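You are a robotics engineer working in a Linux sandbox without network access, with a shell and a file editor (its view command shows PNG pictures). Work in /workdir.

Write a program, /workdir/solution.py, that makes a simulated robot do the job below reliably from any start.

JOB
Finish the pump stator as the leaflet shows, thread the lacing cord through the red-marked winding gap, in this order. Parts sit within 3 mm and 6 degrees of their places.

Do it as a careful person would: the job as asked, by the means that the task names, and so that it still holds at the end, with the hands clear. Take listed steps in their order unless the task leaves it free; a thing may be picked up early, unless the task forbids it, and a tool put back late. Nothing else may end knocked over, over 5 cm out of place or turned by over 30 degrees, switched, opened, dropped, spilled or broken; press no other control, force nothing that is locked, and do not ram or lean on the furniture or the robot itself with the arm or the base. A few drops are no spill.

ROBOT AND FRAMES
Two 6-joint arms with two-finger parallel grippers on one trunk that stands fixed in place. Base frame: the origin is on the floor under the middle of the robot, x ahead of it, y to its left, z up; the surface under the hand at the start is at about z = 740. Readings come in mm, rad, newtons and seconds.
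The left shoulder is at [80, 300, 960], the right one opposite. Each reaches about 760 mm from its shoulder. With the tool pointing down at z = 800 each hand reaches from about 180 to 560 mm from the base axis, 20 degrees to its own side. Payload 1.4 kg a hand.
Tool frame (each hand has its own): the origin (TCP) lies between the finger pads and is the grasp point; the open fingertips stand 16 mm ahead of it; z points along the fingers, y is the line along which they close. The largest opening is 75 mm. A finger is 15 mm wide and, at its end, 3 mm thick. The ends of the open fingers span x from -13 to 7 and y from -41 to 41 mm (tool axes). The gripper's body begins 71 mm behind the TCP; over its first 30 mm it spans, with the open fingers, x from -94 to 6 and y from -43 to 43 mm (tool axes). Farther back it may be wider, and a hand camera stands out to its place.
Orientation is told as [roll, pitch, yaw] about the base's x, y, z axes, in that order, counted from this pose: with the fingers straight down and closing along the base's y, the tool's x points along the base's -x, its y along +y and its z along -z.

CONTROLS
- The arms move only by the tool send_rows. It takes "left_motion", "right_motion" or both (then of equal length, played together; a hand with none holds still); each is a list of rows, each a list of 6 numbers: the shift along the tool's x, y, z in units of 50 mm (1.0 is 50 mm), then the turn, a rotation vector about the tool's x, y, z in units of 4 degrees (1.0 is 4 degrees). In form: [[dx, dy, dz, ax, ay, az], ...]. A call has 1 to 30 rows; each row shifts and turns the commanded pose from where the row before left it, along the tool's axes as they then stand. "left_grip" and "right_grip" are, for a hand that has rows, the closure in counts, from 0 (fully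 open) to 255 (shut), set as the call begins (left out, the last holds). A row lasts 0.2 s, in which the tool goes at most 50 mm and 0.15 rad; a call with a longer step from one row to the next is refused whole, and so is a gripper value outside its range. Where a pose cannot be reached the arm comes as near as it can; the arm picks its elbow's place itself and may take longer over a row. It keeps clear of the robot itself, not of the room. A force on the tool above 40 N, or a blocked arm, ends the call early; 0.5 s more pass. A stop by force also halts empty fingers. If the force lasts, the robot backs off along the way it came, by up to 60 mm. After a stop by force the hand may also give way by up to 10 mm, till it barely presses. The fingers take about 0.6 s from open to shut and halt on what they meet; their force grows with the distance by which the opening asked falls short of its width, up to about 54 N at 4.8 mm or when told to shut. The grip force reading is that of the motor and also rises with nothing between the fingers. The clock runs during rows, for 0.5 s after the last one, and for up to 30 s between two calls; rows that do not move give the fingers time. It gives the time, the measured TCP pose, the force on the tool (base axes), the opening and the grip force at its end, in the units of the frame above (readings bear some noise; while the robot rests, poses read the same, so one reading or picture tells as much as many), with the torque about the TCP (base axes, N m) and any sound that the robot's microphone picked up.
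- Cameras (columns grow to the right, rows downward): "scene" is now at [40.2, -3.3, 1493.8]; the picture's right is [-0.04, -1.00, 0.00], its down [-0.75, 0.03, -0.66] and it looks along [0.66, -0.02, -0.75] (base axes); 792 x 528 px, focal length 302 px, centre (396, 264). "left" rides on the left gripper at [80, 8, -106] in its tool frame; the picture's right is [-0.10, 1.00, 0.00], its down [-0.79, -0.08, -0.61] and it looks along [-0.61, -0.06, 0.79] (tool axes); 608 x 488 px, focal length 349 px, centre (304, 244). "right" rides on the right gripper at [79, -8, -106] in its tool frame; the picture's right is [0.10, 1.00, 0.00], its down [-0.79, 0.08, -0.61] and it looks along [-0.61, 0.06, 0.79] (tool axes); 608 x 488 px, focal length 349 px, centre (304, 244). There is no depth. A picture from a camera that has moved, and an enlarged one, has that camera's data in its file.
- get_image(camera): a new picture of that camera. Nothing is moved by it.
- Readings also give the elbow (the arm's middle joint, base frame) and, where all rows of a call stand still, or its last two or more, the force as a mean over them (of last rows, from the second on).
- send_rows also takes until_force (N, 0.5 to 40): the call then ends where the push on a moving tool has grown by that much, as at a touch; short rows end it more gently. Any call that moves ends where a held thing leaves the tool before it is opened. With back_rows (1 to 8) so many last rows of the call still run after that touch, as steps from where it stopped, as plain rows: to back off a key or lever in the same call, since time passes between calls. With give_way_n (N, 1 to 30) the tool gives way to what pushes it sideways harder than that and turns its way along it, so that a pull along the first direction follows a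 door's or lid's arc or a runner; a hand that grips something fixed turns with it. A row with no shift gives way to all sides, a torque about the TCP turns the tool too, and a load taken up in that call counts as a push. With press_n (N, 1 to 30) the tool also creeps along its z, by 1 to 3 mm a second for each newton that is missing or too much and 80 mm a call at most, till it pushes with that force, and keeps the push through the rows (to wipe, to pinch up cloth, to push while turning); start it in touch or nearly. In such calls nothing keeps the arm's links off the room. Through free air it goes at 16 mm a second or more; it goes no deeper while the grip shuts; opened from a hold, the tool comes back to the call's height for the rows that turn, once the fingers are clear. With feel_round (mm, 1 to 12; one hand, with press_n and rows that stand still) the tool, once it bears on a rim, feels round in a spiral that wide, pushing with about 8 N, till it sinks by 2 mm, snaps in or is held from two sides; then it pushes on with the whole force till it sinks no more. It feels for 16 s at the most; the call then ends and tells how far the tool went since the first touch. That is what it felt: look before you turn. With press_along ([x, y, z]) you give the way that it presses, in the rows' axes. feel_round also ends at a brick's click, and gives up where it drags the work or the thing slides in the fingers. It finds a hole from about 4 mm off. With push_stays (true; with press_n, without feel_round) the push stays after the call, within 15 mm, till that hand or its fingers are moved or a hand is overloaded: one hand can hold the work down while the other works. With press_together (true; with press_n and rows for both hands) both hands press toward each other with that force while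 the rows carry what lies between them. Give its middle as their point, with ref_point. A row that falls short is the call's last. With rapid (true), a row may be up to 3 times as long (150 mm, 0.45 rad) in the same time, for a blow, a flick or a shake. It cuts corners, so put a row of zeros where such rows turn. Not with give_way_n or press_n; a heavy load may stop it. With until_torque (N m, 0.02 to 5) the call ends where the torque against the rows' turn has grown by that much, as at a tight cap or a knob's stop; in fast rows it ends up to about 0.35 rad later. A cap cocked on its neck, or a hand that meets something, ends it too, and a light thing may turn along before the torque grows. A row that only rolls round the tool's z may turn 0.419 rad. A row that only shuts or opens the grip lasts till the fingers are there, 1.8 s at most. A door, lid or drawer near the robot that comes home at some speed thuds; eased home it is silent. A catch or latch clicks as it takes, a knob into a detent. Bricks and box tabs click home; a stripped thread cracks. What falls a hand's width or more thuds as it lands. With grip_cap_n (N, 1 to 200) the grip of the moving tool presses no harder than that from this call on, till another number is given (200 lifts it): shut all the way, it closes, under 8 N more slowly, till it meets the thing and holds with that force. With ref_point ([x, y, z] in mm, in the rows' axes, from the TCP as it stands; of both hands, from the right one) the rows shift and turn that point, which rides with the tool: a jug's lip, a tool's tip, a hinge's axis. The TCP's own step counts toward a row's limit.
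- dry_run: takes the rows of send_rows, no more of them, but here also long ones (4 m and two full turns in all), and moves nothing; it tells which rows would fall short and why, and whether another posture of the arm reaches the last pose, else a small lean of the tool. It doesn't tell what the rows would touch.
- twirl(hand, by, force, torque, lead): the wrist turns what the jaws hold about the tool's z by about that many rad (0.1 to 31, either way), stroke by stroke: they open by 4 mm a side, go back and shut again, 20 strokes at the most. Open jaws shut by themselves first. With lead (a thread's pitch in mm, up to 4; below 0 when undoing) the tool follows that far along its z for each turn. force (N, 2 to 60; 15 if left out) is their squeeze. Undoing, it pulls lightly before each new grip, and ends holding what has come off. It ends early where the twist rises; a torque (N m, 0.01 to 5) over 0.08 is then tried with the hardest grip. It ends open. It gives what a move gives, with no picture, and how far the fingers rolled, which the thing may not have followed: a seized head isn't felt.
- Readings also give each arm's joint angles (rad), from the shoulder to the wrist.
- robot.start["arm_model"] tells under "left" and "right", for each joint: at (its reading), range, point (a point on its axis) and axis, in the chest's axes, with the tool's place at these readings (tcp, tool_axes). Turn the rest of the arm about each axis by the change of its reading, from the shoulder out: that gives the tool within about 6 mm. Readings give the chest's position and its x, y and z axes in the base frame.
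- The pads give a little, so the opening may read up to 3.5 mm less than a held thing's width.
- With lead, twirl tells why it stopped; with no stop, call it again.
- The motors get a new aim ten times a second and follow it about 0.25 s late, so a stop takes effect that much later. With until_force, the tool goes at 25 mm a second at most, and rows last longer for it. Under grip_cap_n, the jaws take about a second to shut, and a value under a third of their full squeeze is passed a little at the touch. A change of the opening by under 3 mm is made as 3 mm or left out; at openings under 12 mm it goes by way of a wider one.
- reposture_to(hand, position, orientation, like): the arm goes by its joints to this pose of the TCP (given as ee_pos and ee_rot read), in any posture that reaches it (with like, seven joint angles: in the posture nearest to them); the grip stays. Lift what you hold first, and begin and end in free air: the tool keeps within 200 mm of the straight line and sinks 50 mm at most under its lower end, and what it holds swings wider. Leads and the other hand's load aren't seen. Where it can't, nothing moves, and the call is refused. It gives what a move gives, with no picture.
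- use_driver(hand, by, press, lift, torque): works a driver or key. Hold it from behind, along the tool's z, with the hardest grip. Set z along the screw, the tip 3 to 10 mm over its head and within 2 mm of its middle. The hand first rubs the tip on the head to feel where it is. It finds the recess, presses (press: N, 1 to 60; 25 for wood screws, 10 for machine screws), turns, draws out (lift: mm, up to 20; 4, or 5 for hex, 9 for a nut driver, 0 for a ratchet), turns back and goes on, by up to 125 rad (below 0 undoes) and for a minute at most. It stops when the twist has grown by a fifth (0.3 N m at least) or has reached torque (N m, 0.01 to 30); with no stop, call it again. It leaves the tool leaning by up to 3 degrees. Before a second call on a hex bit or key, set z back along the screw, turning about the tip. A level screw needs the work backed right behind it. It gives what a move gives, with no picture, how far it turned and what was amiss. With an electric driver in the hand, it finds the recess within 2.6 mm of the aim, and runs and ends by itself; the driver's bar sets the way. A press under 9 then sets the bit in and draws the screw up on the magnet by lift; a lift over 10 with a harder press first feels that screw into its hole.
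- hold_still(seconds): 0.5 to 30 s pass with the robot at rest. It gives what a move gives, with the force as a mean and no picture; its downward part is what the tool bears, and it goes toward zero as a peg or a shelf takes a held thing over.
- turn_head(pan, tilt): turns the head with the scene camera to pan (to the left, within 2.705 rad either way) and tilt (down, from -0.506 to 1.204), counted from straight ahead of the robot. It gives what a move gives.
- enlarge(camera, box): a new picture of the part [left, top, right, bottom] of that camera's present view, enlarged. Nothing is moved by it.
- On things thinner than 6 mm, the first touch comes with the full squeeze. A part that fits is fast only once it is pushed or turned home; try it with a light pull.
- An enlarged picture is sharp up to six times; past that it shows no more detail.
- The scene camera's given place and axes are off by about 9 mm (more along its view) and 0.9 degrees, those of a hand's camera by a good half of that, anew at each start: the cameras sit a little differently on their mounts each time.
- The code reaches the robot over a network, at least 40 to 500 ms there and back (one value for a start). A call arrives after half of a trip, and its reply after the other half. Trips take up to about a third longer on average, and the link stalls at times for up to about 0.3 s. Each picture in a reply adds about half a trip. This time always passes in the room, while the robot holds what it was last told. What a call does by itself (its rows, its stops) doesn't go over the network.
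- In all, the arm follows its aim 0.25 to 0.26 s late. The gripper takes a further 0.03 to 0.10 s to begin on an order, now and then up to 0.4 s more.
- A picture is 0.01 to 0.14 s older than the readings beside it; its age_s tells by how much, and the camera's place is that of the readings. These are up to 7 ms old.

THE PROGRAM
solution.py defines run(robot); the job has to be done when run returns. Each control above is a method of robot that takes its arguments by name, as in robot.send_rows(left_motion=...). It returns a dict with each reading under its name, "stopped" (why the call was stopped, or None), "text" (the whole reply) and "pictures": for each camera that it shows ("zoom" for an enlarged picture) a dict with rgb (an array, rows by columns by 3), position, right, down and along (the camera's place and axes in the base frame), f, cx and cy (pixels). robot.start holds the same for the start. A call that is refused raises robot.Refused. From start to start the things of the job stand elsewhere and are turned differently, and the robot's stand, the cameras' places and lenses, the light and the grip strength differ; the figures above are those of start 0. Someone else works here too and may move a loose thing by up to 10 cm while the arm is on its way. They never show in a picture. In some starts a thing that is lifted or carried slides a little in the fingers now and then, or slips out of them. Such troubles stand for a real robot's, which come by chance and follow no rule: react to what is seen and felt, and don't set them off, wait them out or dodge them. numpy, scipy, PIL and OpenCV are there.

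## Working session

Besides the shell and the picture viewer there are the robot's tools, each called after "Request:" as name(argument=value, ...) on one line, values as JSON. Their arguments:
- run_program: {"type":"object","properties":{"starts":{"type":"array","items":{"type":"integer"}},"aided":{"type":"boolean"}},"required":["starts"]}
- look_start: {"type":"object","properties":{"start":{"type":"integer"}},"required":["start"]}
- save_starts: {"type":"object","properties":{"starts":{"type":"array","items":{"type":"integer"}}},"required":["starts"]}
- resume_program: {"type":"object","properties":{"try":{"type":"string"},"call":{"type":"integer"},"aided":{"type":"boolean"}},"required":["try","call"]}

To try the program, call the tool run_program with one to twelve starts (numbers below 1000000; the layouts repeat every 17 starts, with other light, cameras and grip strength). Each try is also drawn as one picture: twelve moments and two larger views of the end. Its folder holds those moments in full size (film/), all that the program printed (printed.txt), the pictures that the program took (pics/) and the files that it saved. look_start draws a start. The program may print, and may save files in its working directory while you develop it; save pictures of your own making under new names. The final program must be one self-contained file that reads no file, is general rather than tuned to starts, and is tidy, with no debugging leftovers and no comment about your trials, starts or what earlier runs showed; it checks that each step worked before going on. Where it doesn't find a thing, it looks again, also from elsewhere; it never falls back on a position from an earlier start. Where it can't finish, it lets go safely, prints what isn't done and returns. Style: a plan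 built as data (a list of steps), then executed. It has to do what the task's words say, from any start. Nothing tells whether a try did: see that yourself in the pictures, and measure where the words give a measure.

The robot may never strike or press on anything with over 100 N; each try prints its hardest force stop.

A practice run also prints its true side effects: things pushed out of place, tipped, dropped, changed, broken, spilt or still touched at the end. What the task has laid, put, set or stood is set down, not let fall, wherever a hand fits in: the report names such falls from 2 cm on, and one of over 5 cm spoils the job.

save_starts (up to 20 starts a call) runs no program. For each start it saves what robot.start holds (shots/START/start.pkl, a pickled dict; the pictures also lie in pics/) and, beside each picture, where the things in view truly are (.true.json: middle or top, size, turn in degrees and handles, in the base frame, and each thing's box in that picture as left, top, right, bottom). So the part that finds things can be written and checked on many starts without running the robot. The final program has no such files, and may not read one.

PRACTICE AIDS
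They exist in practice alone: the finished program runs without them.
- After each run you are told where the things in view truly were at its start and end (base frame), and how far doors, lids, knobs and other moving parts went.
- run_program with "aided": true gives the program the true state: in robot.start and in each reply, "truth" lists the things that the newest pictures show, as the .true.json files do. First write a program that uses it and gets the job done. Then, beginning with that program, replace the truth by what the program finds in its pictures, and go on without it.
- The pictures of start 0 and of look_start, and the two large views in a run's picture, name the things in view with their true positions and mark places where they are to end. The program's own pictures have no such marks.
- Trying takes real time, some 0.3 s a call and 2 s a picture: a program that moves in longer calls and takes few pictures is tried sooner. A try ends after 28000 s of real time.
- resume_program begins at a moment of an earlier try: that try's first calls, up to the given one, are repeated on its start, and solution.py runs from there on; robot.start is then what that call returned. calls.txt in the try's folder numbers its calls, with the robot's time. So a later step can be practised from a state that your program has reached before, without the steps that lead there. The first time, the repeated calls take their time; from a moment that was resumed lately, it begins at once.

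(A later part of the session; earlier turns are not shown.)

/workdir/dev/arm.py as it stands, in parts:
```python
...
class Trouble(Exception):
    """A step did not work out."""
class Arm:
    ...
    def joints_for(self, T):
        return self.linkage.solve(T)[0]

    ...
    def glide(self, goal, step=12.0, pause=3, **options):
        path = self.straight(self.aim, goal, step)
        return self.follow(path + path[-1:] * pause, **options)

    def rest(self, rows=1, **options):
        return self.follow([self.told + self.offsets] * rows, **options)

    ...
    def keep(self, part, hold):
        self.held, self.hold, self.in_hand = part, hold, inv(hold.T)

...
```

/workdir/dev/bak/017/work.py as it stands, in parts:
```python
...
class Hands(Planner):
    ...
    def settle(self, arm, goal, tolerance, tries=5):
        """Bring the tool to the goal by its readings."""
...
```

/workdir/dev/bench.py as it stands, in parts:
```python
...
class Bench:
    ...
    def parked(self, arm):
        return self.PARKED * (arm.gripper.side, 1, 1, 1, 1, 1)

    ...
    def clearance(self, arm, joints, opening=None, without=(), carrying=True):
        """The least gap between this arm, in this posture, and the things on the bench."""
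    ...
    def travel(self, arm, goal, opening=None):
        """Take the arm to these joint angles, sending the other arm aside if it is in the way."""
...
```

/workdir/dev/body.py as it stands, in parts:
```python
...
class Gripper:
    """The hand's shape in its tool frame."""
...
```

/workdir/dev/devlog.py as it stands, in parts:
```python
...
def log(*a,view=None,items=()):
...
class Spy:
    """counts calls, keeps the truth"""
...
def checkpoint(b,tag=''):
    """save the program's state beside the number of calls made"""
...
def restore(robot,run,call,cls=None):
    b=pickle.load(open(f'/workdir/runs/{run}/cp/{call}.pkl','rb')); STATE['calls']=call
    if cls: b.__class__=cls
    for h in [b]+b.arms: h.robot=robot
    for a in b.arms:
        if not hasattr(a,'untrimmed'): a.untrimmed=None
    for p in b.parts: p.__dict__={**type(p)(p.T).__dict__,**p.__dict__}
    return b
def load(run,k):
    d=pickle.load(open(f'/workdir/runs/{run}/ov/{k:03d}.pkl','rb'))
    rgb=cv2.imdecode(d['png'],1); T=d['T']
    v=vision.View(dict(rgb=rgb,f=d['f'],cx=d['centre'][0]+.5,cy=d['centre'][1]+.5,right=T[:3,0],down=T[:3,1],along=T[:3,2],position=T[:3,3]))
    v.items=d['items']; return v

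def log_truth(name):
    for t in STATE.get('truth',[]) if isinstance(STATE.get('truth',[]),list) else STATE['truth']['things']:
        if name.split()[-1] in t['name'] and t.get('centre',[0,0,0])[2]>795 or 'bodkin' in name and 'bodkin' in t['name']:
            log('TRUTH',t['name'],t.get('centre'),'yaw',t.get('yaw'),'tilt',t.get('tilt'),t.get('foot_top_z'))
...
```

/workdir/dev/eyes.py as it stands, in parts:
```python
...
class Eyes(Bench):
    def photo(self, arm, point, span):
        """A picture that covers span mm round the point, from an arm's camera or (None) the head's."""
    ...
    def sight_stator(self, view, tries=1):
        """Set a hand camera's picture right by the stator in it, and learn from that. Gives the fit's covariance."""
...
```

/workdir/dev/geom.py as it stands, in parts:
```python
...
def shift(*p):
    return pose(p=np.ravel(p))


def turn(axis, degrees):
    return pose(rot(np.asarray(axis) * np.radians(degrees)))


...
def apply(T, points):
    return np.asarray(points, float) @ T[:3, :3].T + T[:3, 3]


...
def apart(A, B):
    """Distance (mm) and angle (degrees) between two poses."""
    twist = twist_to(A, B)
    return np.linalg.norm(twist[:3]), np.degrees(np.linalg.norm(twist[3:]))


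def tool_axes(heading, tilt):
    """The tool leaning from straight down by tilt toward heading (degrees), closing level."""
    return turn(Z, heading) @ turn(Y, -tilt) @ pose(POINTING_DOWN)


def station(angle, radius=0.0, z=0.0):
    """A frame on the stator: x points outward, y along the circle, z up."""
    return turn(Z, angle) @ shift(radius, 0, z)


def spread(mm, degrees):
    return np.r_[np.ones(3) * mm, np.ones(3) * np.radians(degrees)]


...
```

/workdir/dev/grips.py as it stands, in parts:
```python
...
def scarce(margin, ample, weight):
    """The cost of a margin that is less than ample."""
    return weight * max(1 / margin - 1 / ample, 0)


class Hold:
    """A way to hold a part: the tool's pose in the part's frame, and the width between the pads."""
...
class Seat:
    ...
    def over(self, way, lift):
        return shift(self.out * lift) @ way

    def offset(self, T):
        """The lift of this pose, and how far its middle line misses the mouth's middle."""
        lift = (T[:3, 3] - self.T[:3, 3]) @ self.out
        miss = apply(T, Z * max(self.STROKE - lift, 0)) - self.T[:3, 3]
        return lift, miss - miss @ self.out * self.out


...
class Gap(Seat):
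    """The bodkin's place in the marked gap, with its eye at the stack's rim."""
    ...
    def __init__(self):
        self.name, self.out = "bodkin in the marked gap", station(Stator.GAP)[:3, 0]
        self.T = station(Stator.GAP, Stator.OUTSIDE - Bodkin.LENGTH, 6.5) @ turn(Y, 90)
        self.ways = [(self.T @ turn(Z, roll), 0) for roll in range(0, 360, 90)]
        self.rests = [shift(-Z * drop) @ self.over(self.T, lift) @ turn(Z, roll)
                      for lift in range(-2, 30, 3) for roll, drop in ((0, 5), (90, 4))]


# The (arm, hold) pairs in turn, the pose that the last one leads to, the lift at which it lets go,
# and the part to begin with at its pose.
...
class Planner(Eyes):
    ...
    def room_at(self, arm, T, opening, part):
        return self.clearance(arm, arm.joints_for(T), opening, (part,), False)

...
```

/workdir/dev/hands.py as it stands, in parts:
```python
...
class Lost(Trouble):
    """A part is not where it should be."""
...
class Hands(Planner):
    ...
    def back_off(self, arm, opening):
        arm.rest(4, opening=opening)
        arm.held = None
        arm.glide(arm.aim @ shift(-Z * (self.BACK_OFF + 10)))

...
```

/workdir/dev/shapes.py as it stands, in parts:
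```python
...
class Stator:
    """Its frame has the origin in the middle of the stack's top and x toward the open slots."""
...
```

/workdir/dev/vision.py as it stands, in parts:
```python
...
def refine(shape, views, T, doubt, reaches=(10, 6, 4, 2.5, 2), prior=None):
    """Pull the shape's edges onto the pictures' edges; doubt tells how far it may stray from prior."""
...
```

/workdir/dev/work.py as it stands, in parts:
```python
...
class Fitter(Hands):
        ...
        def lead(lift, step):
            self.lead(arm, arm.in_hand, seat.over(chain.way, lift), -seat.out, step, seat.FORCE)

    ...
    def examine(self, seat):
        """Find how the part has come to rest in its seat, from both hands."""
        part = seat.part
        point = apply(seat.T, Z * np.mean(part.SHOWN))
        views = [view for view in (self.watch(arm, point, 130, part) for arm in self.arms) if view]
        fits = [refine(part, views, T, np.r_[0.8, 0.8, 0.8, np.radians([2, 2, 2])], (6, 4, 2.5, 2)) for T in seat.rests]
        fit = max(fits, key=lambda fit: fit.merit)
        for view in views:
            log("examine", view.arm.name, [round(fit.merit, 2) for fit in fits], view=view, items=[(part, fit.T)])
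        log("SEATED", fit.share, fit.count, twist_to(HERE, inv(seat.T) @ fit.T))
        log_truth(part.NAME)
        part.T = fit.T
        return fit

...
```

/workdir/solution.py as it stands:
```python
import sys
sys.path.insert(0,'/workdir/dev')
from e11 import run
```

View /tmp/s.png

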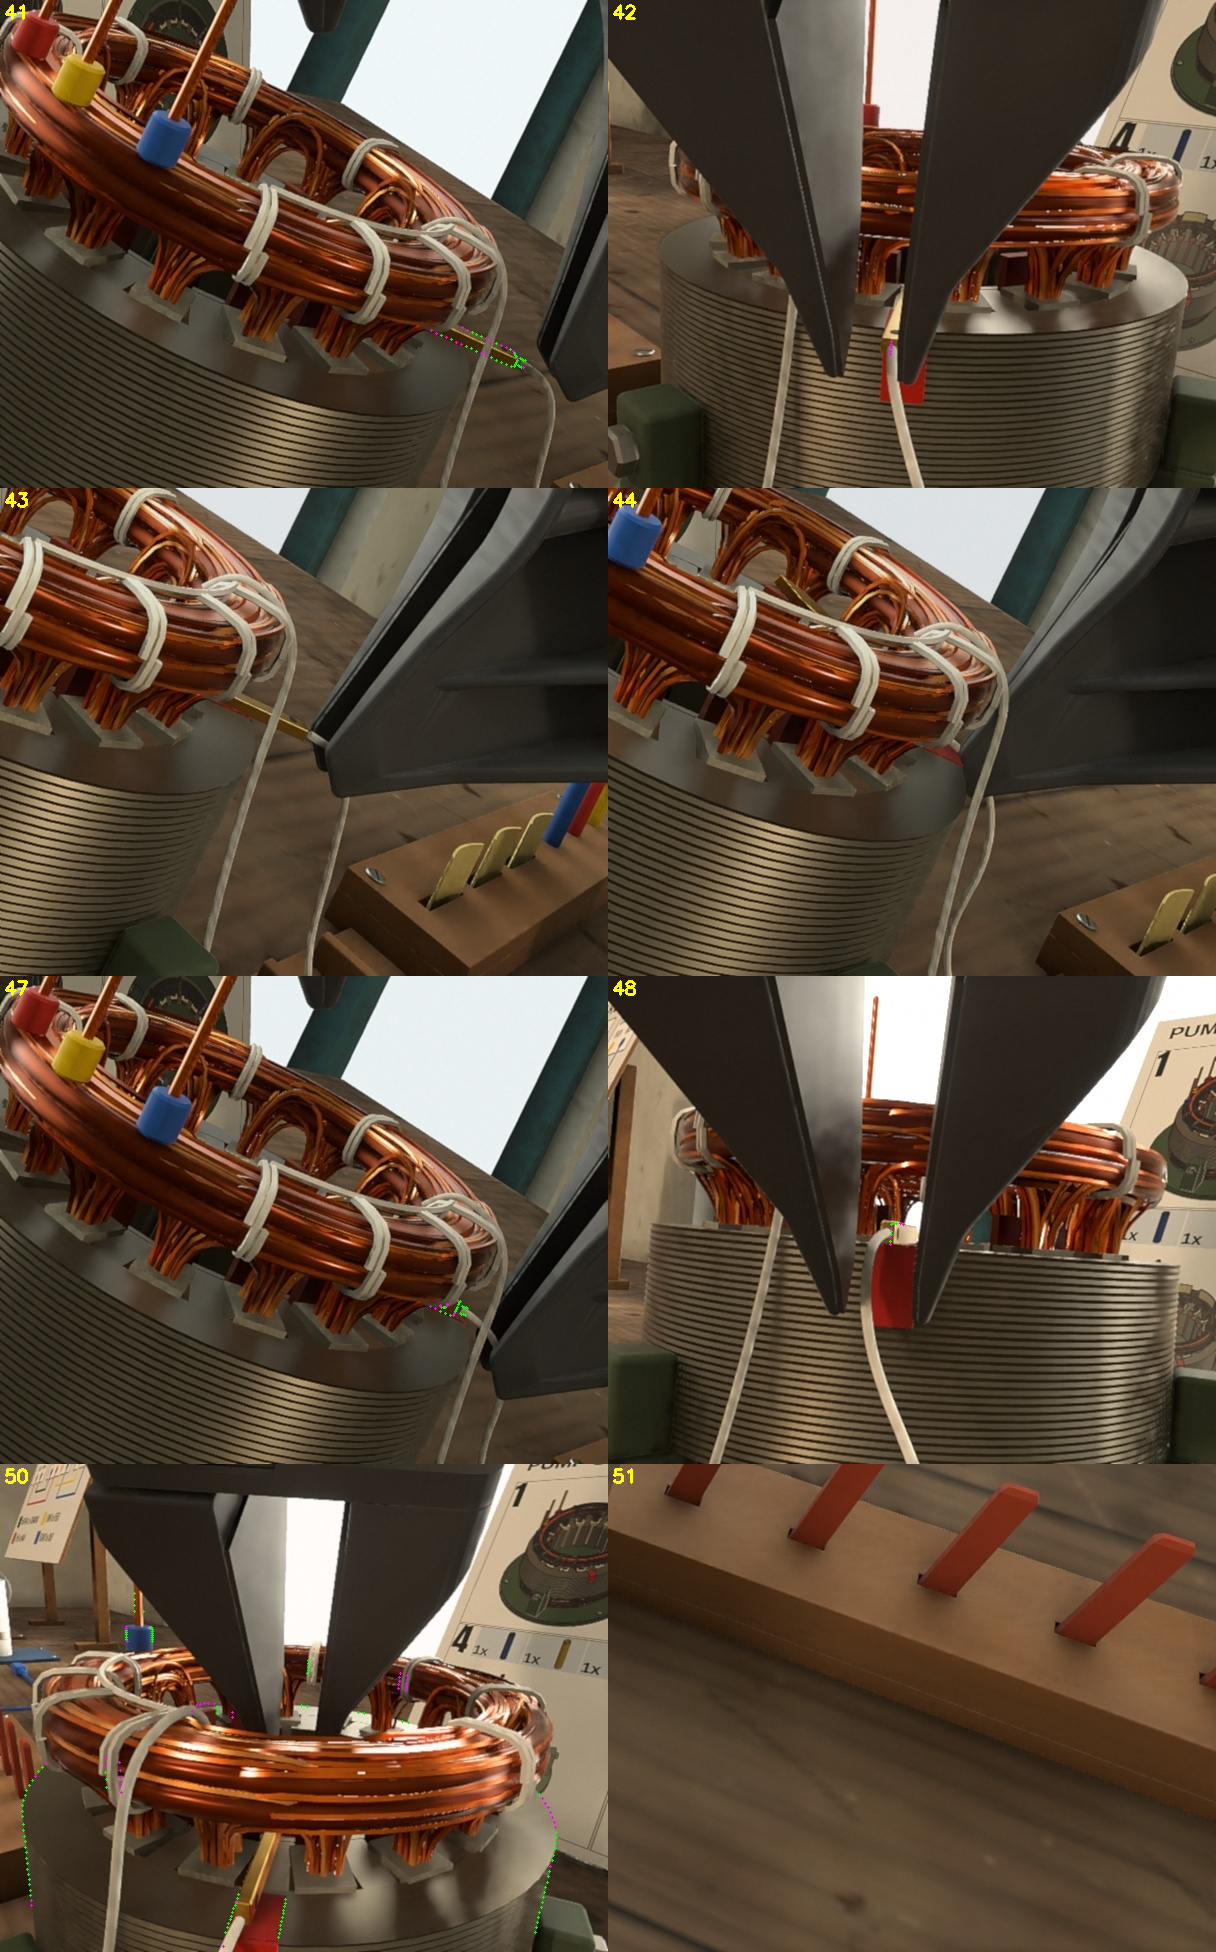

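View /workdir/runs/019_start0/film.png

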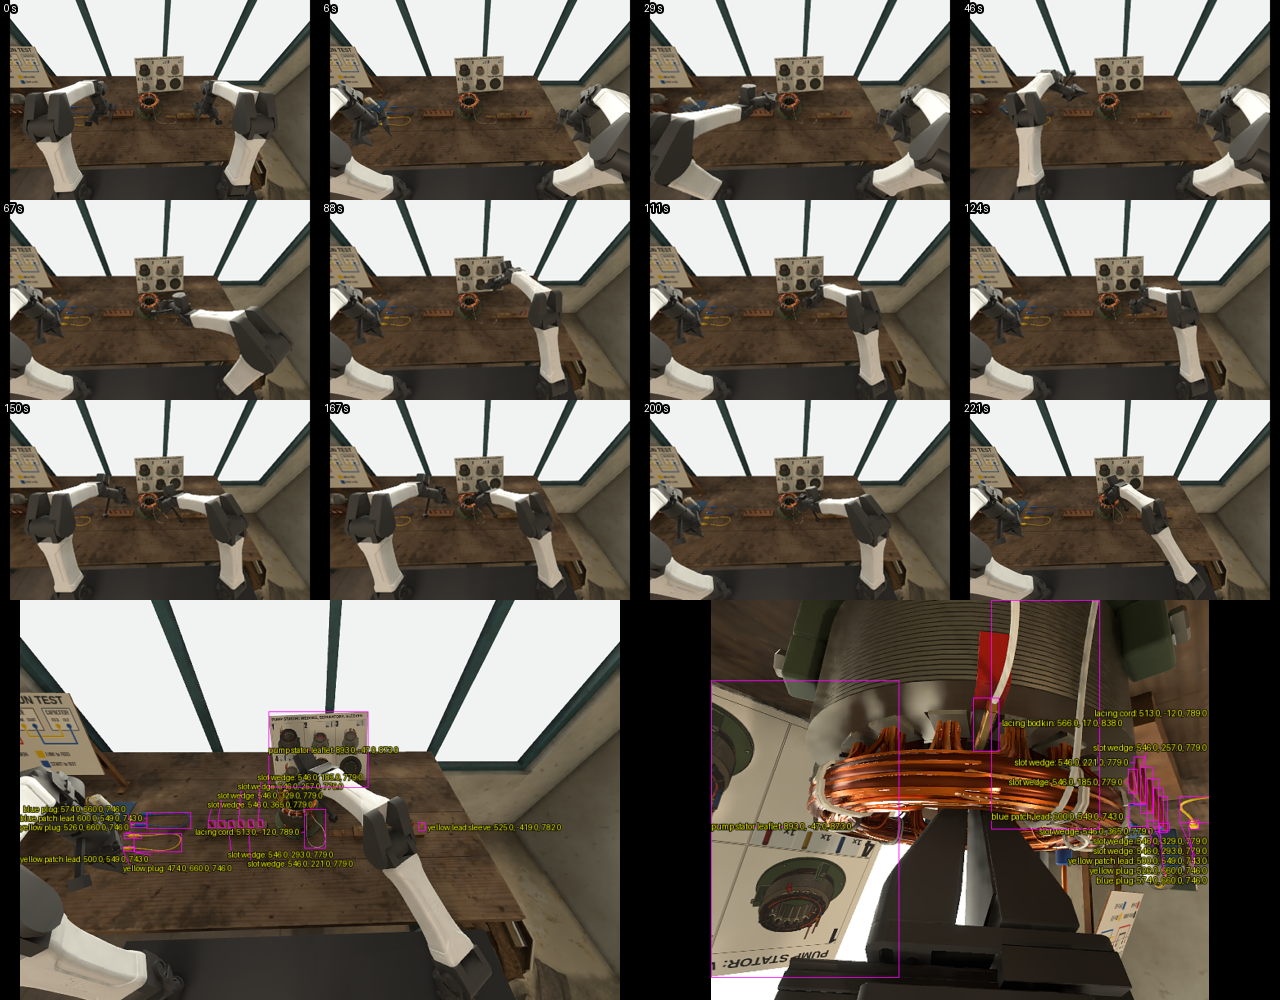

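```bash
cd /workdir; ls pics | head -30; ls runs/002_start0 runs/002_start0/pics runs/003_start7/pics | head -80
```

```text
runs/002_start0:
calls.txt
film
film.png
pics
printed.txt
solution.py

runs/002_start0/pics:
000_left.json
000_left.png
000_right.json
000_right.png
000_scene.json
000_scene.png
001_zoom.json
001_zoom.png
002_zoom.json
002_zoom.png
003_zoom.json
003_zoom.png
004_zoom.json
004_zoom.png
005_zoom.json
005_zoom.png
006_zoom.json
006_zoom.png
007_zoom.json
007_zoom.png
008_zoom.json
008_zoom.png

runs/003_start7/pics:
000_left.json
000_left.png
000_right.json
000_right.png
000_scene.json
000_scene.png
```

```bash
cd /workdir/dev; cat sheet.py; ./py sheet.py 002_start0 1,2,3,4 2; ls ../runs/005_start7/pics | head -40
```

```text
import sys,pickle,cv2,numpy as np
def sheet(ims,out,cols=2,labels=None,scale=1):
    H=max(i.shape[0] for i in ims); W=max(i.shape[1] for i in ims)
    rows=(len(ims)+cols-1)//cols; m=np.zeros((rows*H,cols*W,3),np.uint8)
    for k,i in enumerate(ims):
        i=np.ascontiguousarray(i).copy()
        if labels: cv2.putText(i,str(labels[k]),(4,18),0,0.6,(255,255,0),2)
        m[k//cols*H:k//cols*H+i.shape[0],k%cols*W:k%cols*W+i.shape[1]]=i
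    if scale!=1: m=cv2.resize(m,None,fx=scale,fy=scale,interpolation=cv2.INTER_AREA)
    cv2.imwrite(out,m[:,:,::-1])
if __name__=='__main__':
    P=pickle.load(open(sys.argv[1]+'/pics.pkl','rb'))
    if len(sys.argv)==2:
        for i,p in enumerate(P): print(i,p['cam'],p['tag'],p['rgb'].shape,p['f'])
    else:
        idx=[int(a) for a in sys.argv[2].split(',')]
        sheet([P[i]['rgb'] if P[i]['cam']=='scene' else P[i]['rgb'][::-1,::-1] for i in idx],'/tmp/s.png',int(sys.argv[3]) if len(sys.argv)>3 else 2,idx,float(sys.argv[4]) if len(sys.argv)>4 else 1)
000_left.json
000_left.png
000_right.json
000_right.png
000_scene.json
000_scene.png
004_left.json
004_left.png
006_zoom.json
006_zoom.png
007_zoom.json
007_zoom.png
008_zoom.json
008_zoom.png
009_zoom.json
009_zoom.png
010_zoom.json
010_zoom.png
015_left.json
015_left.png
016_zoom.json
016_zoom.png
017_zoom.json
017_zoom.png
023_right.json
023_right.png
024_zoom.json
024_zoom.png
025_zoom.json
025_zoom.png
030_right.json
030_right.png
031_zoom.json
031_zoom.png
032_zoom.json
032_zoom.png
036_right.json
036_right.png
037_zoom.json
037_zoom.pngTraceback (most recent call last):
  File "/workdir/dev/sheet.py", line 12, in <module>
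    P=pickle.load(open(sys.argv[1]+'/pics.pkl','rb'))
                  ~~~~^^^^^^^^^^^^^^^^^^^^^^^^^^^^^^
FileNotFoundError: [Errno 2] No such file or directory: '002_start0/pics.pkl'
```

View /tmp/s.png

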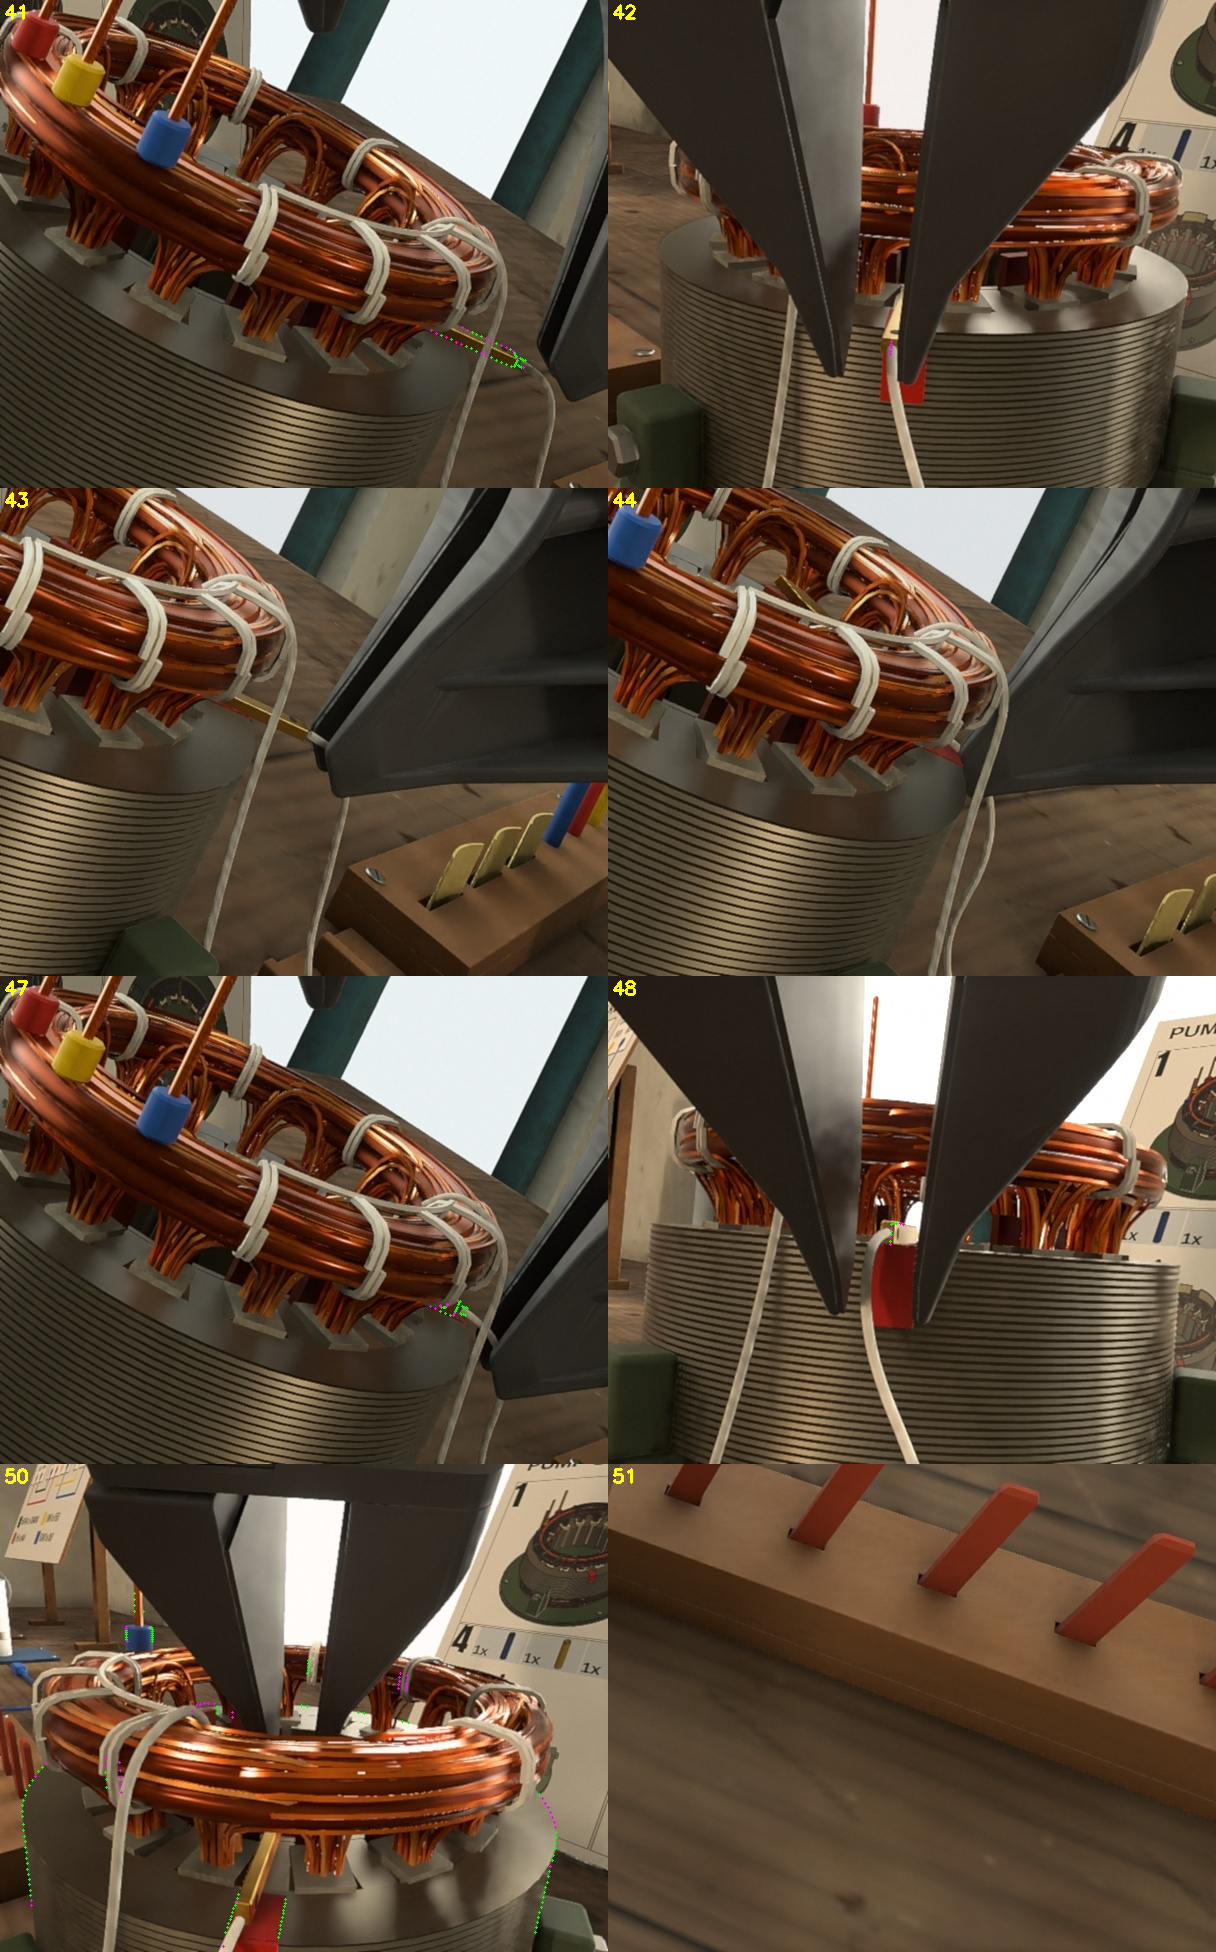

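View /workdir/runs/002_start0/pics/001_zoom.png

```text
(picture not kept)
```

```bash
cd /workdir; python3 - <<'E'
import json,glob
for s in (0,1,7,16):
    f=sorted(glob.glob(f'shots/{s}/pics/*scene*.true.json')+glob.glob(f'shots/{s}/*scene*.true.json'))
    d=json.load(open(f[0]))
    th=d if isinstance(d,list) else d.get('things',d)
    if s==0: print(d.keys() if isinstance(d,dict) else 'list', [t['name'] for t in th])
    for t in th:
        if any(k in t['name'] for k in ('cord','bodkin','gap','stator ')): print(s,t)
    if s==0 and isinstance(d,dict): print({k:v for k,v in d.items() if k!='things'})
E
```

```text
dict_keys(['time_s', 'things']) ['slot wedge', 'slot wedge', 'slot wedge', 'slot wedge', 'slot wedge', 'slot wedge', 'phase separator', 'phase separator', 'phase separator', 'blue lead sleeve', 'lacing cord', 'red-marked winding gap', 'lacing bodkin', 'yellow patch lead', 'blue patch lead', 'blue plug']
0 {'name': 'lacing cord', 'centre': [500.0, -54.0, 772.0], 'corners': [[511.0, -155.0, 747.0], [551.0, 23.0, 862.0], [502.0, -5.0, 746.0], [471.0, -144.0, 741.0]], 'top_z': 868.0, 'box': [375, 276, 439, 327]}
0 {'name': 'red-marked winding gap', 'top': [554.0, 4.0, 843.0], 'size': [13.0, 16.0], 'yaw': -45.0}
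0 {'name': 'lacing bodkin', 'centre': [517.0, -105.0, 755.0], 'size': [58.0, 5.0, 3.0], 'yaw': -91.0, 'tilt': 0, 'foot_top_z': [754.0, 757.0], 'box': [411, 307, 430, 309]}
{'time_s': 0.0}
1 {'name': 'lacing cord', 'centre': [454.0, -55.0, 772.0], 'corners': [[482.0, -158.0, 747.0], [501.0, 23.0, 862.0], [440.0, -14.0, 741.0], [439.0, -149.0, 743.0]], 'top_z': 868.0, 'box': [428, 266, 491, 325]}
1 {'name': 'red-marked winding gap', 'top': [504.0, 4.0, 843.0], 'size': [13.0, 16.0], 'yaw': -45.0}
1 {'name': 'lacing bodkin', 'centre': [488.0, -113.0, 746.0], 'size': [58.0, 5.0, 3.0], 'yaw': -91.0, 'tilt': 90, 'foot_top_z': [744.0, 749.0], 'box': [462, 300, 483, 305]}
7 {'name': 'lacing cord', 'centre': [400.0, 45.0, 773.0], 'corners': [[418.0, -62.0, 762.0], [451.0, 123.0, 862.0], [396.0, 91.0, 743.0], [374.0, -43.0, 741.0]], 'top_z': 868.0, 'box': [397, 268, 462, 332]}
7 {'name': 'red-marked winding gap', 'top': [454.0, 104.0, 843.0], 'size': [13.0, 16.0], 'yaw': -45.0}
7 {'name': 'lacing bodkin', 'centre': [419.0, -19.0, 755.0], 'size': [58.0, 5.0, 3.0], 'yaw': -89.0, 'tilt': 18, 'foot_top_z': [744.0, 765.0], 'box': [436, 309, 456, 312]}
7 {'name': 'pump stator leaflet', 'centre': [764.0, 241.0, 873.0], 'size': [420.0, 193.0, 265.0], 'yaw': -82.0, 'tilt': 0, 'foot_top_z': [740.0, 1005.0], 'box': [312, 121, 460, 233]}
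16 {'name': 'lacing cord', 'centre': [406.0, 47.0, 772.0], 'corners': [[439.0, -50.0, 746.0], [451.0, 123.0, 862.0], [389.0, 86.0, 741.0], [390.0, -40.0, 744.0]], 'top_z': 868.0, 'box': [378, 234, 461, 310]}
16 {'name': 'red-marked winding gap', 'top': [454.0, 104.0, 843.0], 'size': [13.0, 16.0], 'yaw': -45.0}
16 {'name': 'lacing bodkin', 'centre': [443.0, -6.0, 742.0], 'size': [58.0, 5.0, 3.0], 'yaw': -90.0, 'tilt': 90, 'foot_top_z': [740.0, 745.0], 'box': [424, 277, 451, 283]}
16 {'name': 'pump stator leaflet', 'centre': [758.0, 133.0, 873.0], 'size': [420.0, 193.0, 265.0], 'yaw': -85.0, 'tilt': 0, 'foot_top_z': [740.0, 1005.0], 'box': [306, 48, 507, 201]}
```

View /workdir/start0/pics/000_scene.png

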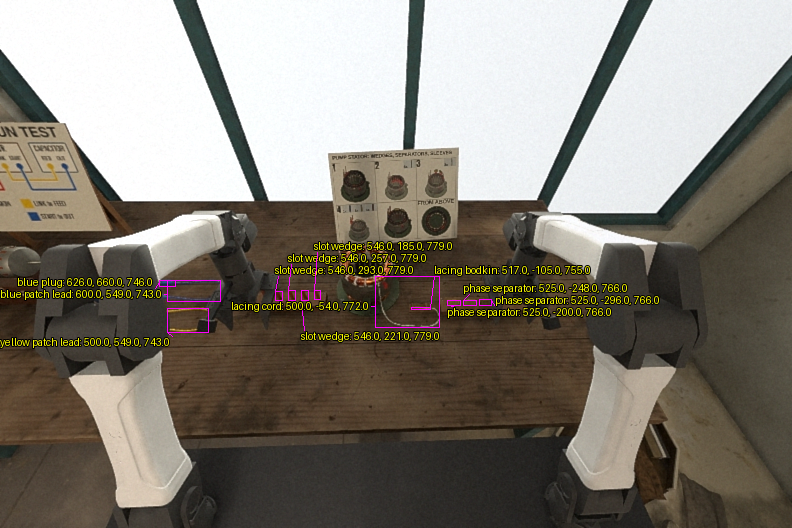

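```bash
cd /workdir/dev; cp lace.py bak/lace_019.py; cat > lace.py <<'E'
from work import *

# ---------------------------------------------------------------- threading the cord


class Lacer(Fitter):
    PULL, POINT_GAPE = 22.0, 11.0
    PUSHER = shift(Gripper.BACK[1][-1], 0, Gripper.TIP) @ inv(tool_axes(0, 54))

    def push_on(self, seat):
        """Close the fingers loosely round the cord, and push the bodkin in by its tail as far as the stack's rim lets them."""
        arm, part = seat.arm, seat.part
        start = shift(part.tail * (1, 1, 0) + 4 * seat.out + Z) @ turn(Z, Stator.GAP + 180) @ inv(self.PUSHER)
        if apart(arm.tool, start)[0] > 25:
            self.travel(arm, arm.joints_for(shift(Z * 25 + seat.out * 12) @ start), 16)
            self.sight_stator(self.photo(arm, part.tail, 150), 12)
        self.settle(arm, start, 1.5)
        log("pinch", view=self.photo(arm.partner, part.tail, 120))
        arm.rest(4, opening=2.4)
        log("cord", arm.opening)
        goal = station(Stator.GAP, Stator.OUTSIDE - 1.5, 1.5) @ turn(Z, 180)
        self.lead(arm, self.PUSHER, goal, -seat.out, 4, seat.FORCE, 0.4)
        log("pushed", view=self.photo(arm.partner, part.centre, 120))
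        arm.rest(4, opening=12)
        arm.glide(seat.over(arm.aim, 6), 5, 0)
        arm.glide(shift(Z * 35 + seat.out * 12) @ arm.aim, 8, 0)
        part.T = seat.rests[0] @ shift(-Z * 4)

    def point_hold(self, arm, part):
        """The hold that gets most of the bodkin's point where it stands out into the bore."""
        heading = np.degrees(np.arctan2(*-part.T[1::-1, 2]))
        options = []
        for reach, tilt in itertools.product(range(2, 15), range(16, 46, 3)):
            tool = shift(apply(part.T, Z * reach)) @ tool_axes(heading, tilt) @ shift(-Gripper.FRONT, 0, 4.5 - Gripper.TIP)
            spare = arm.spare(np.array([tool, shift(Z * 40) @ tool])).min()
            gap = self.room_at(arm, tool, part.width + self.POINT_GAPE, part) if spare > 4 else 0
            if gap > 0.5:
                options.append((scarce(gap, 3.5, 14) + scarce(spare, 45, 40) - reach, Hold(inv(part.T) @ tool, part.width)))
                log("  option", reach, tilt, gap, spare) if options[-1][0] <= min(o[0] for o in options) else None
        if not options:
            raise Trouble("the bodkin's point can't be reached")
        return min(options, key=lambda option: option[0])[1]

    def look_over(self, seat):
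        """From over the bore, find how far the bodkin still stands out of the gap."""
        arm, part = seat.arm, seat.part
        part.T = shift(-Z * 5) @ seat.T
        self.travel(arm, arm.joints_for(shift(Z * 36) @ part.T @ self.point_hold(arm, part).T), 5 + self.POINT_GAPE)
        self.sight_stator(self.photo(arm, Z * 15, 170), 12)
        if self.examine(seat).share < 0.45:
            raise Lost(part)
        return seat.offset(part.T)[0]

    def take_point(self, seat):
        arm, part = seat.arm, seat.part
        hold = self.point_hold(arm, part)
        tool = part.T @ hold.T
        self.lead(arm, HERE, shift(Z * 14) @ tool, -Z, 10)
        self.sight_stator(self.photo(arm, Z * 20, 150), 4)
        self.lead(arm, HERE, tool, -Z, 4)
        log("astride", view=self.photo(arm, part.centre, 100), items=[(part, part.T)])
        arm.rest(5, opening=0)
        log("closed", arm.opening, view=self.photo(arm, part.centre, 100), items=[(part, part.T)])
        if arm.opening < 0.7:
            arm.rest(4, opening=hold.width + self.POINT_GAPE)
            arm.glide(shift(Z * 36) @ arm.aim, 8)
            return False
        arm.keep(part, Hold(inv(part.T) @ arm.tool, hold.width))
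        return True

    def pull(self, arm, goal, step=5.0):
        if not arm.glide(goal @ inv(arm.in_hand), step, until_force=self.PULL):
            raise Trouble(f"the cord would not run: {arm.stopped}")
        arm.held.T = arm.tool @ arm.in_hand
        log("pulled", arm.held.tail, arm.force, arm.opening, view=self.photo(None, (arm.held.tail + (-50, -50, 0)) / 2, 260))
        log_truth("bodkin")

    def resting_place(self, arm, level):
        """A free spot on the bench for the held bodkin, on the side away from the separators and past the gap if it can be."""
        part, out = arm.held, station(Stator.GAP)[:3, 0]
        options = []
        for angle, radius, yaw in itertools.product(range(150, 240, 10), range(110, 170, 10), range(-45, 76, 15)):
            T = shift(station(angle, radius, BENCH + 2)[:3, 3]) @ turn(Z, yaw) @ level
            if arm.spare(np.array([T, shift(Z * 200) @ T]) @ inv(arm.in_hand)).min() > 15:
                options.append((max(apply(T, Z * part.LENGTH) @ out, 45) + radius + abs(yaw) / 5, len(options), T))
        for _, _, T in sorted(options):
            if all(self.clearance(arm, arm.joints_for(shift(Z * up) @ T @ inv(arm.in_hand))) > 12 for up in range(18, 210, 25)):
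                return T
        raise Trouble("there is no place to lay the bodkin")

    def draw_through(self, seat):
        """Draw the bodkin into the bore, raising its point so that the arm reaches, then up with the cord."""
        arm, part = seat.arm, seat.part
        level = shift(-part.tail) @ part.T
        ends = [shift(seat.out * 33 + Z * 5) @ turn(np.cross(Z, seat.out), pitch) @ level for pitch in (20, 10, 30, 0)]
        end = max(ends, key=lambda T: min(arm.spare(np.array([T, shift(Z * 130) @ T]) @ inv(arm.in_hand)).min(), 30))
        log("end", end[2, 2], arm.spare(np.array([end, shift(Z * 130) @ end]) @ inv(arm.in_hand)))
        self.pull(arm, end, 4)
        self.pull(arm, shift(Z * 130) @ end)
        checkpoint(self, "drawn")
        place = self.resting_place(arm, level)
        log("place", apply(place, Z * 58), place[:3, 2])
        self.pull(arm, shift(Z * 200) @ place)
        self.pull(arm, shift(Z * 18) @ place)
        self.lead(arm, arm.in_hand, shift(-Z * 8) @ place, -Z, 3)
        part.T = place
        self.back_off(arm, 20)
E
python3 - <<'E'
import re
s=open('grips.py').read()
old=s[s.index("        self.rests = [shift(-Z * drop) @ self.over(self.T, lift)"):s.index("# The (arm, hold) pairs")]
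new='''        neck = shift(self.out * Stator.SLOT)
        self.rests = [neck @ turn(Z, yaw) @ inv(neck) @ shift(-Z * drop) @ self.over(self.T, lift) @ turn(Z, roll)
                      for lift in range(-4, 27, 3) for roll, drop in ((0, 5), (90, 4)) for yaw in (0, -4.5, 4.5)]


'''
open('grips.py','w').write(s.replace(old,new))
s=open('work.py').read()
s=s.replace('''        fits = [refine(part, views, T, np.r_[0.8, 0.8, 0.8, np.radians([2, 2, 2])], (6, 4, 2.5, 2)) for T in seat.rests]
''','''        likely = sorted(seat.rests, key=lambda T: -refine(part, views, T, spread(0.8, 2), (6,)).merit)[:8]
        fits = [refine(part, views, T, spread(0.8, 2), (6, 4, 2.5, 2)) for T in likely]
''')
open('work.py','w').write(s)
E
sed -i 's/        part.T = seat.rests\[0\] @ shift(-Z \* 4)//' lace.py
cat > e12.py <<'E'
import devlog,traceback,os
from lace import *
def run(robot):
    start=int(os.getcwd().split('start')[-1].split('_')[0])
    robot=devlog.Spy(robot)
    try:
        b=devlog.restore(robot,f'019_start{start}',{0:79,24:78}[start],Lacer)
        seat=Gap(); seat.arm,seat.part=b.seat.arm,b.seat.part; b.seat=seat
        b.push_on(seat)
        for _ in range(4):
            lift=b.look_over(seat); checkpoint(b,'pushed')
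            if lift>3: b.push_on(seat)
            elif b.take_point(seat): break
        checkpoint(b,'taken'); b.draw_through(seat)
        b.travel(seat.arm,b.parked(seat.arm)); log('end',view=b.photo(None,np.array([-70,0,-50.]),300)); log_truth('bodkin')
    except Exception:
        log(traceback.format_exc())
E
sed -i 's/e11/e12/' ../solution.py; ./py -c "import e12"; cat ../solution.py
```

```text
import sys
sys.path.insert(0,'/workdir/dev')
from e12 import run
```

Request:
resume_program(try="019_start0", call=79, aided=true)

```text
start 0: the program ran to its end; ended at 314 s after 93 calls; force stops 1, the hardest at 60 N; side effects: none; picture: runs/020_start0/film.png
truly, at the start (base frame, mm): slot wedge middle [546.0, 365.0, 779.0], turned -90.0 degrees; slot wedge middle [546.0, 329.0, 779.0], turned -90.0 degrees; slot wedge middle [546.0, 293.0, 779.0], turned -90.0 degrees; slot wedge middle [546.0, 257.0, 779.0], turned -90.0 degrees; slot wedge middle [546.0, 221.0, 779.0], turned -90.0 degrees; slot wedge middle [546.0, 185.0, 779.0], turned -90.0 degrees; phase separator middle [525.0, -200.0, 766.0], turned -90.0 degrees; phase separator middle [525.0, -248.0, 766.0], turned -90.0 degrees; phase separator middle [525.0, -296.0, 766.0], turned -90.0 degrees; blue lead sleeve middle [525.0, -345.0, 782.0], turned -90.0 degrees; lacing cord middle [500.0, -54.0, 772.0]; red-marked winding gap top [554.0, 4.0, 843.0], turned -45.0 degrees; lacing bodkin middle [517.0, -105.0, 755.0], turned -91.0 degrees; yellow patch lead middle [500.0, 549.0, 743.0]; blue patch lead middle [600.0, 549.0, 743.0]; blue plug middle [626.0, 660.0, 746.0], turned 0.0 degrees
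truly, at the end (base frame, mm): slot wedge middle [546.0, 365.0, 779.0], turned -90.0 degrees; slot wedge middle [546.0, 329.0, 779.0], turned -90.0 degrees; slot wedge middle [546.0, 293.0, 779.0], turned -90.0 degrees; slot wedge middle [546.0, 257.0, 779.0], turned -90.0 degrees; slot wedge middle [546.0, 221.0, 779.0], turned -90.0 degrees; slot wedge middle [546.0, 185.0, 779.0], turned -90.0 degrees; phase separator middle [525.0, -200.0, 766.0], turned -90.0 degrees; phase separator middle [525.0, -248.0, 766.0], turned -90.0 degrees; lacing cord middle [514.0, -4.0, 788.0]; red-marked winding gap top [554.0, 4.0, 843.0], turned -45.0 degrees; lacing bodkin middle [560.0, 12.0, 836.0], turned -152.0 degrees; yellow patch lead middle [500.0, 549.0, 743.0]; pump stator leaflet middle [893.0, -47.0, 873.0], turned -84.0 degrees; yellow plug middle [474.0, 660.0, 746.0], turned 0.0 degrees; yellow plug middle [526.0, 660.0, 746.0], turned 0.0 degrees; blue patch lead middle [600.0, 549.0, 743.0]
```

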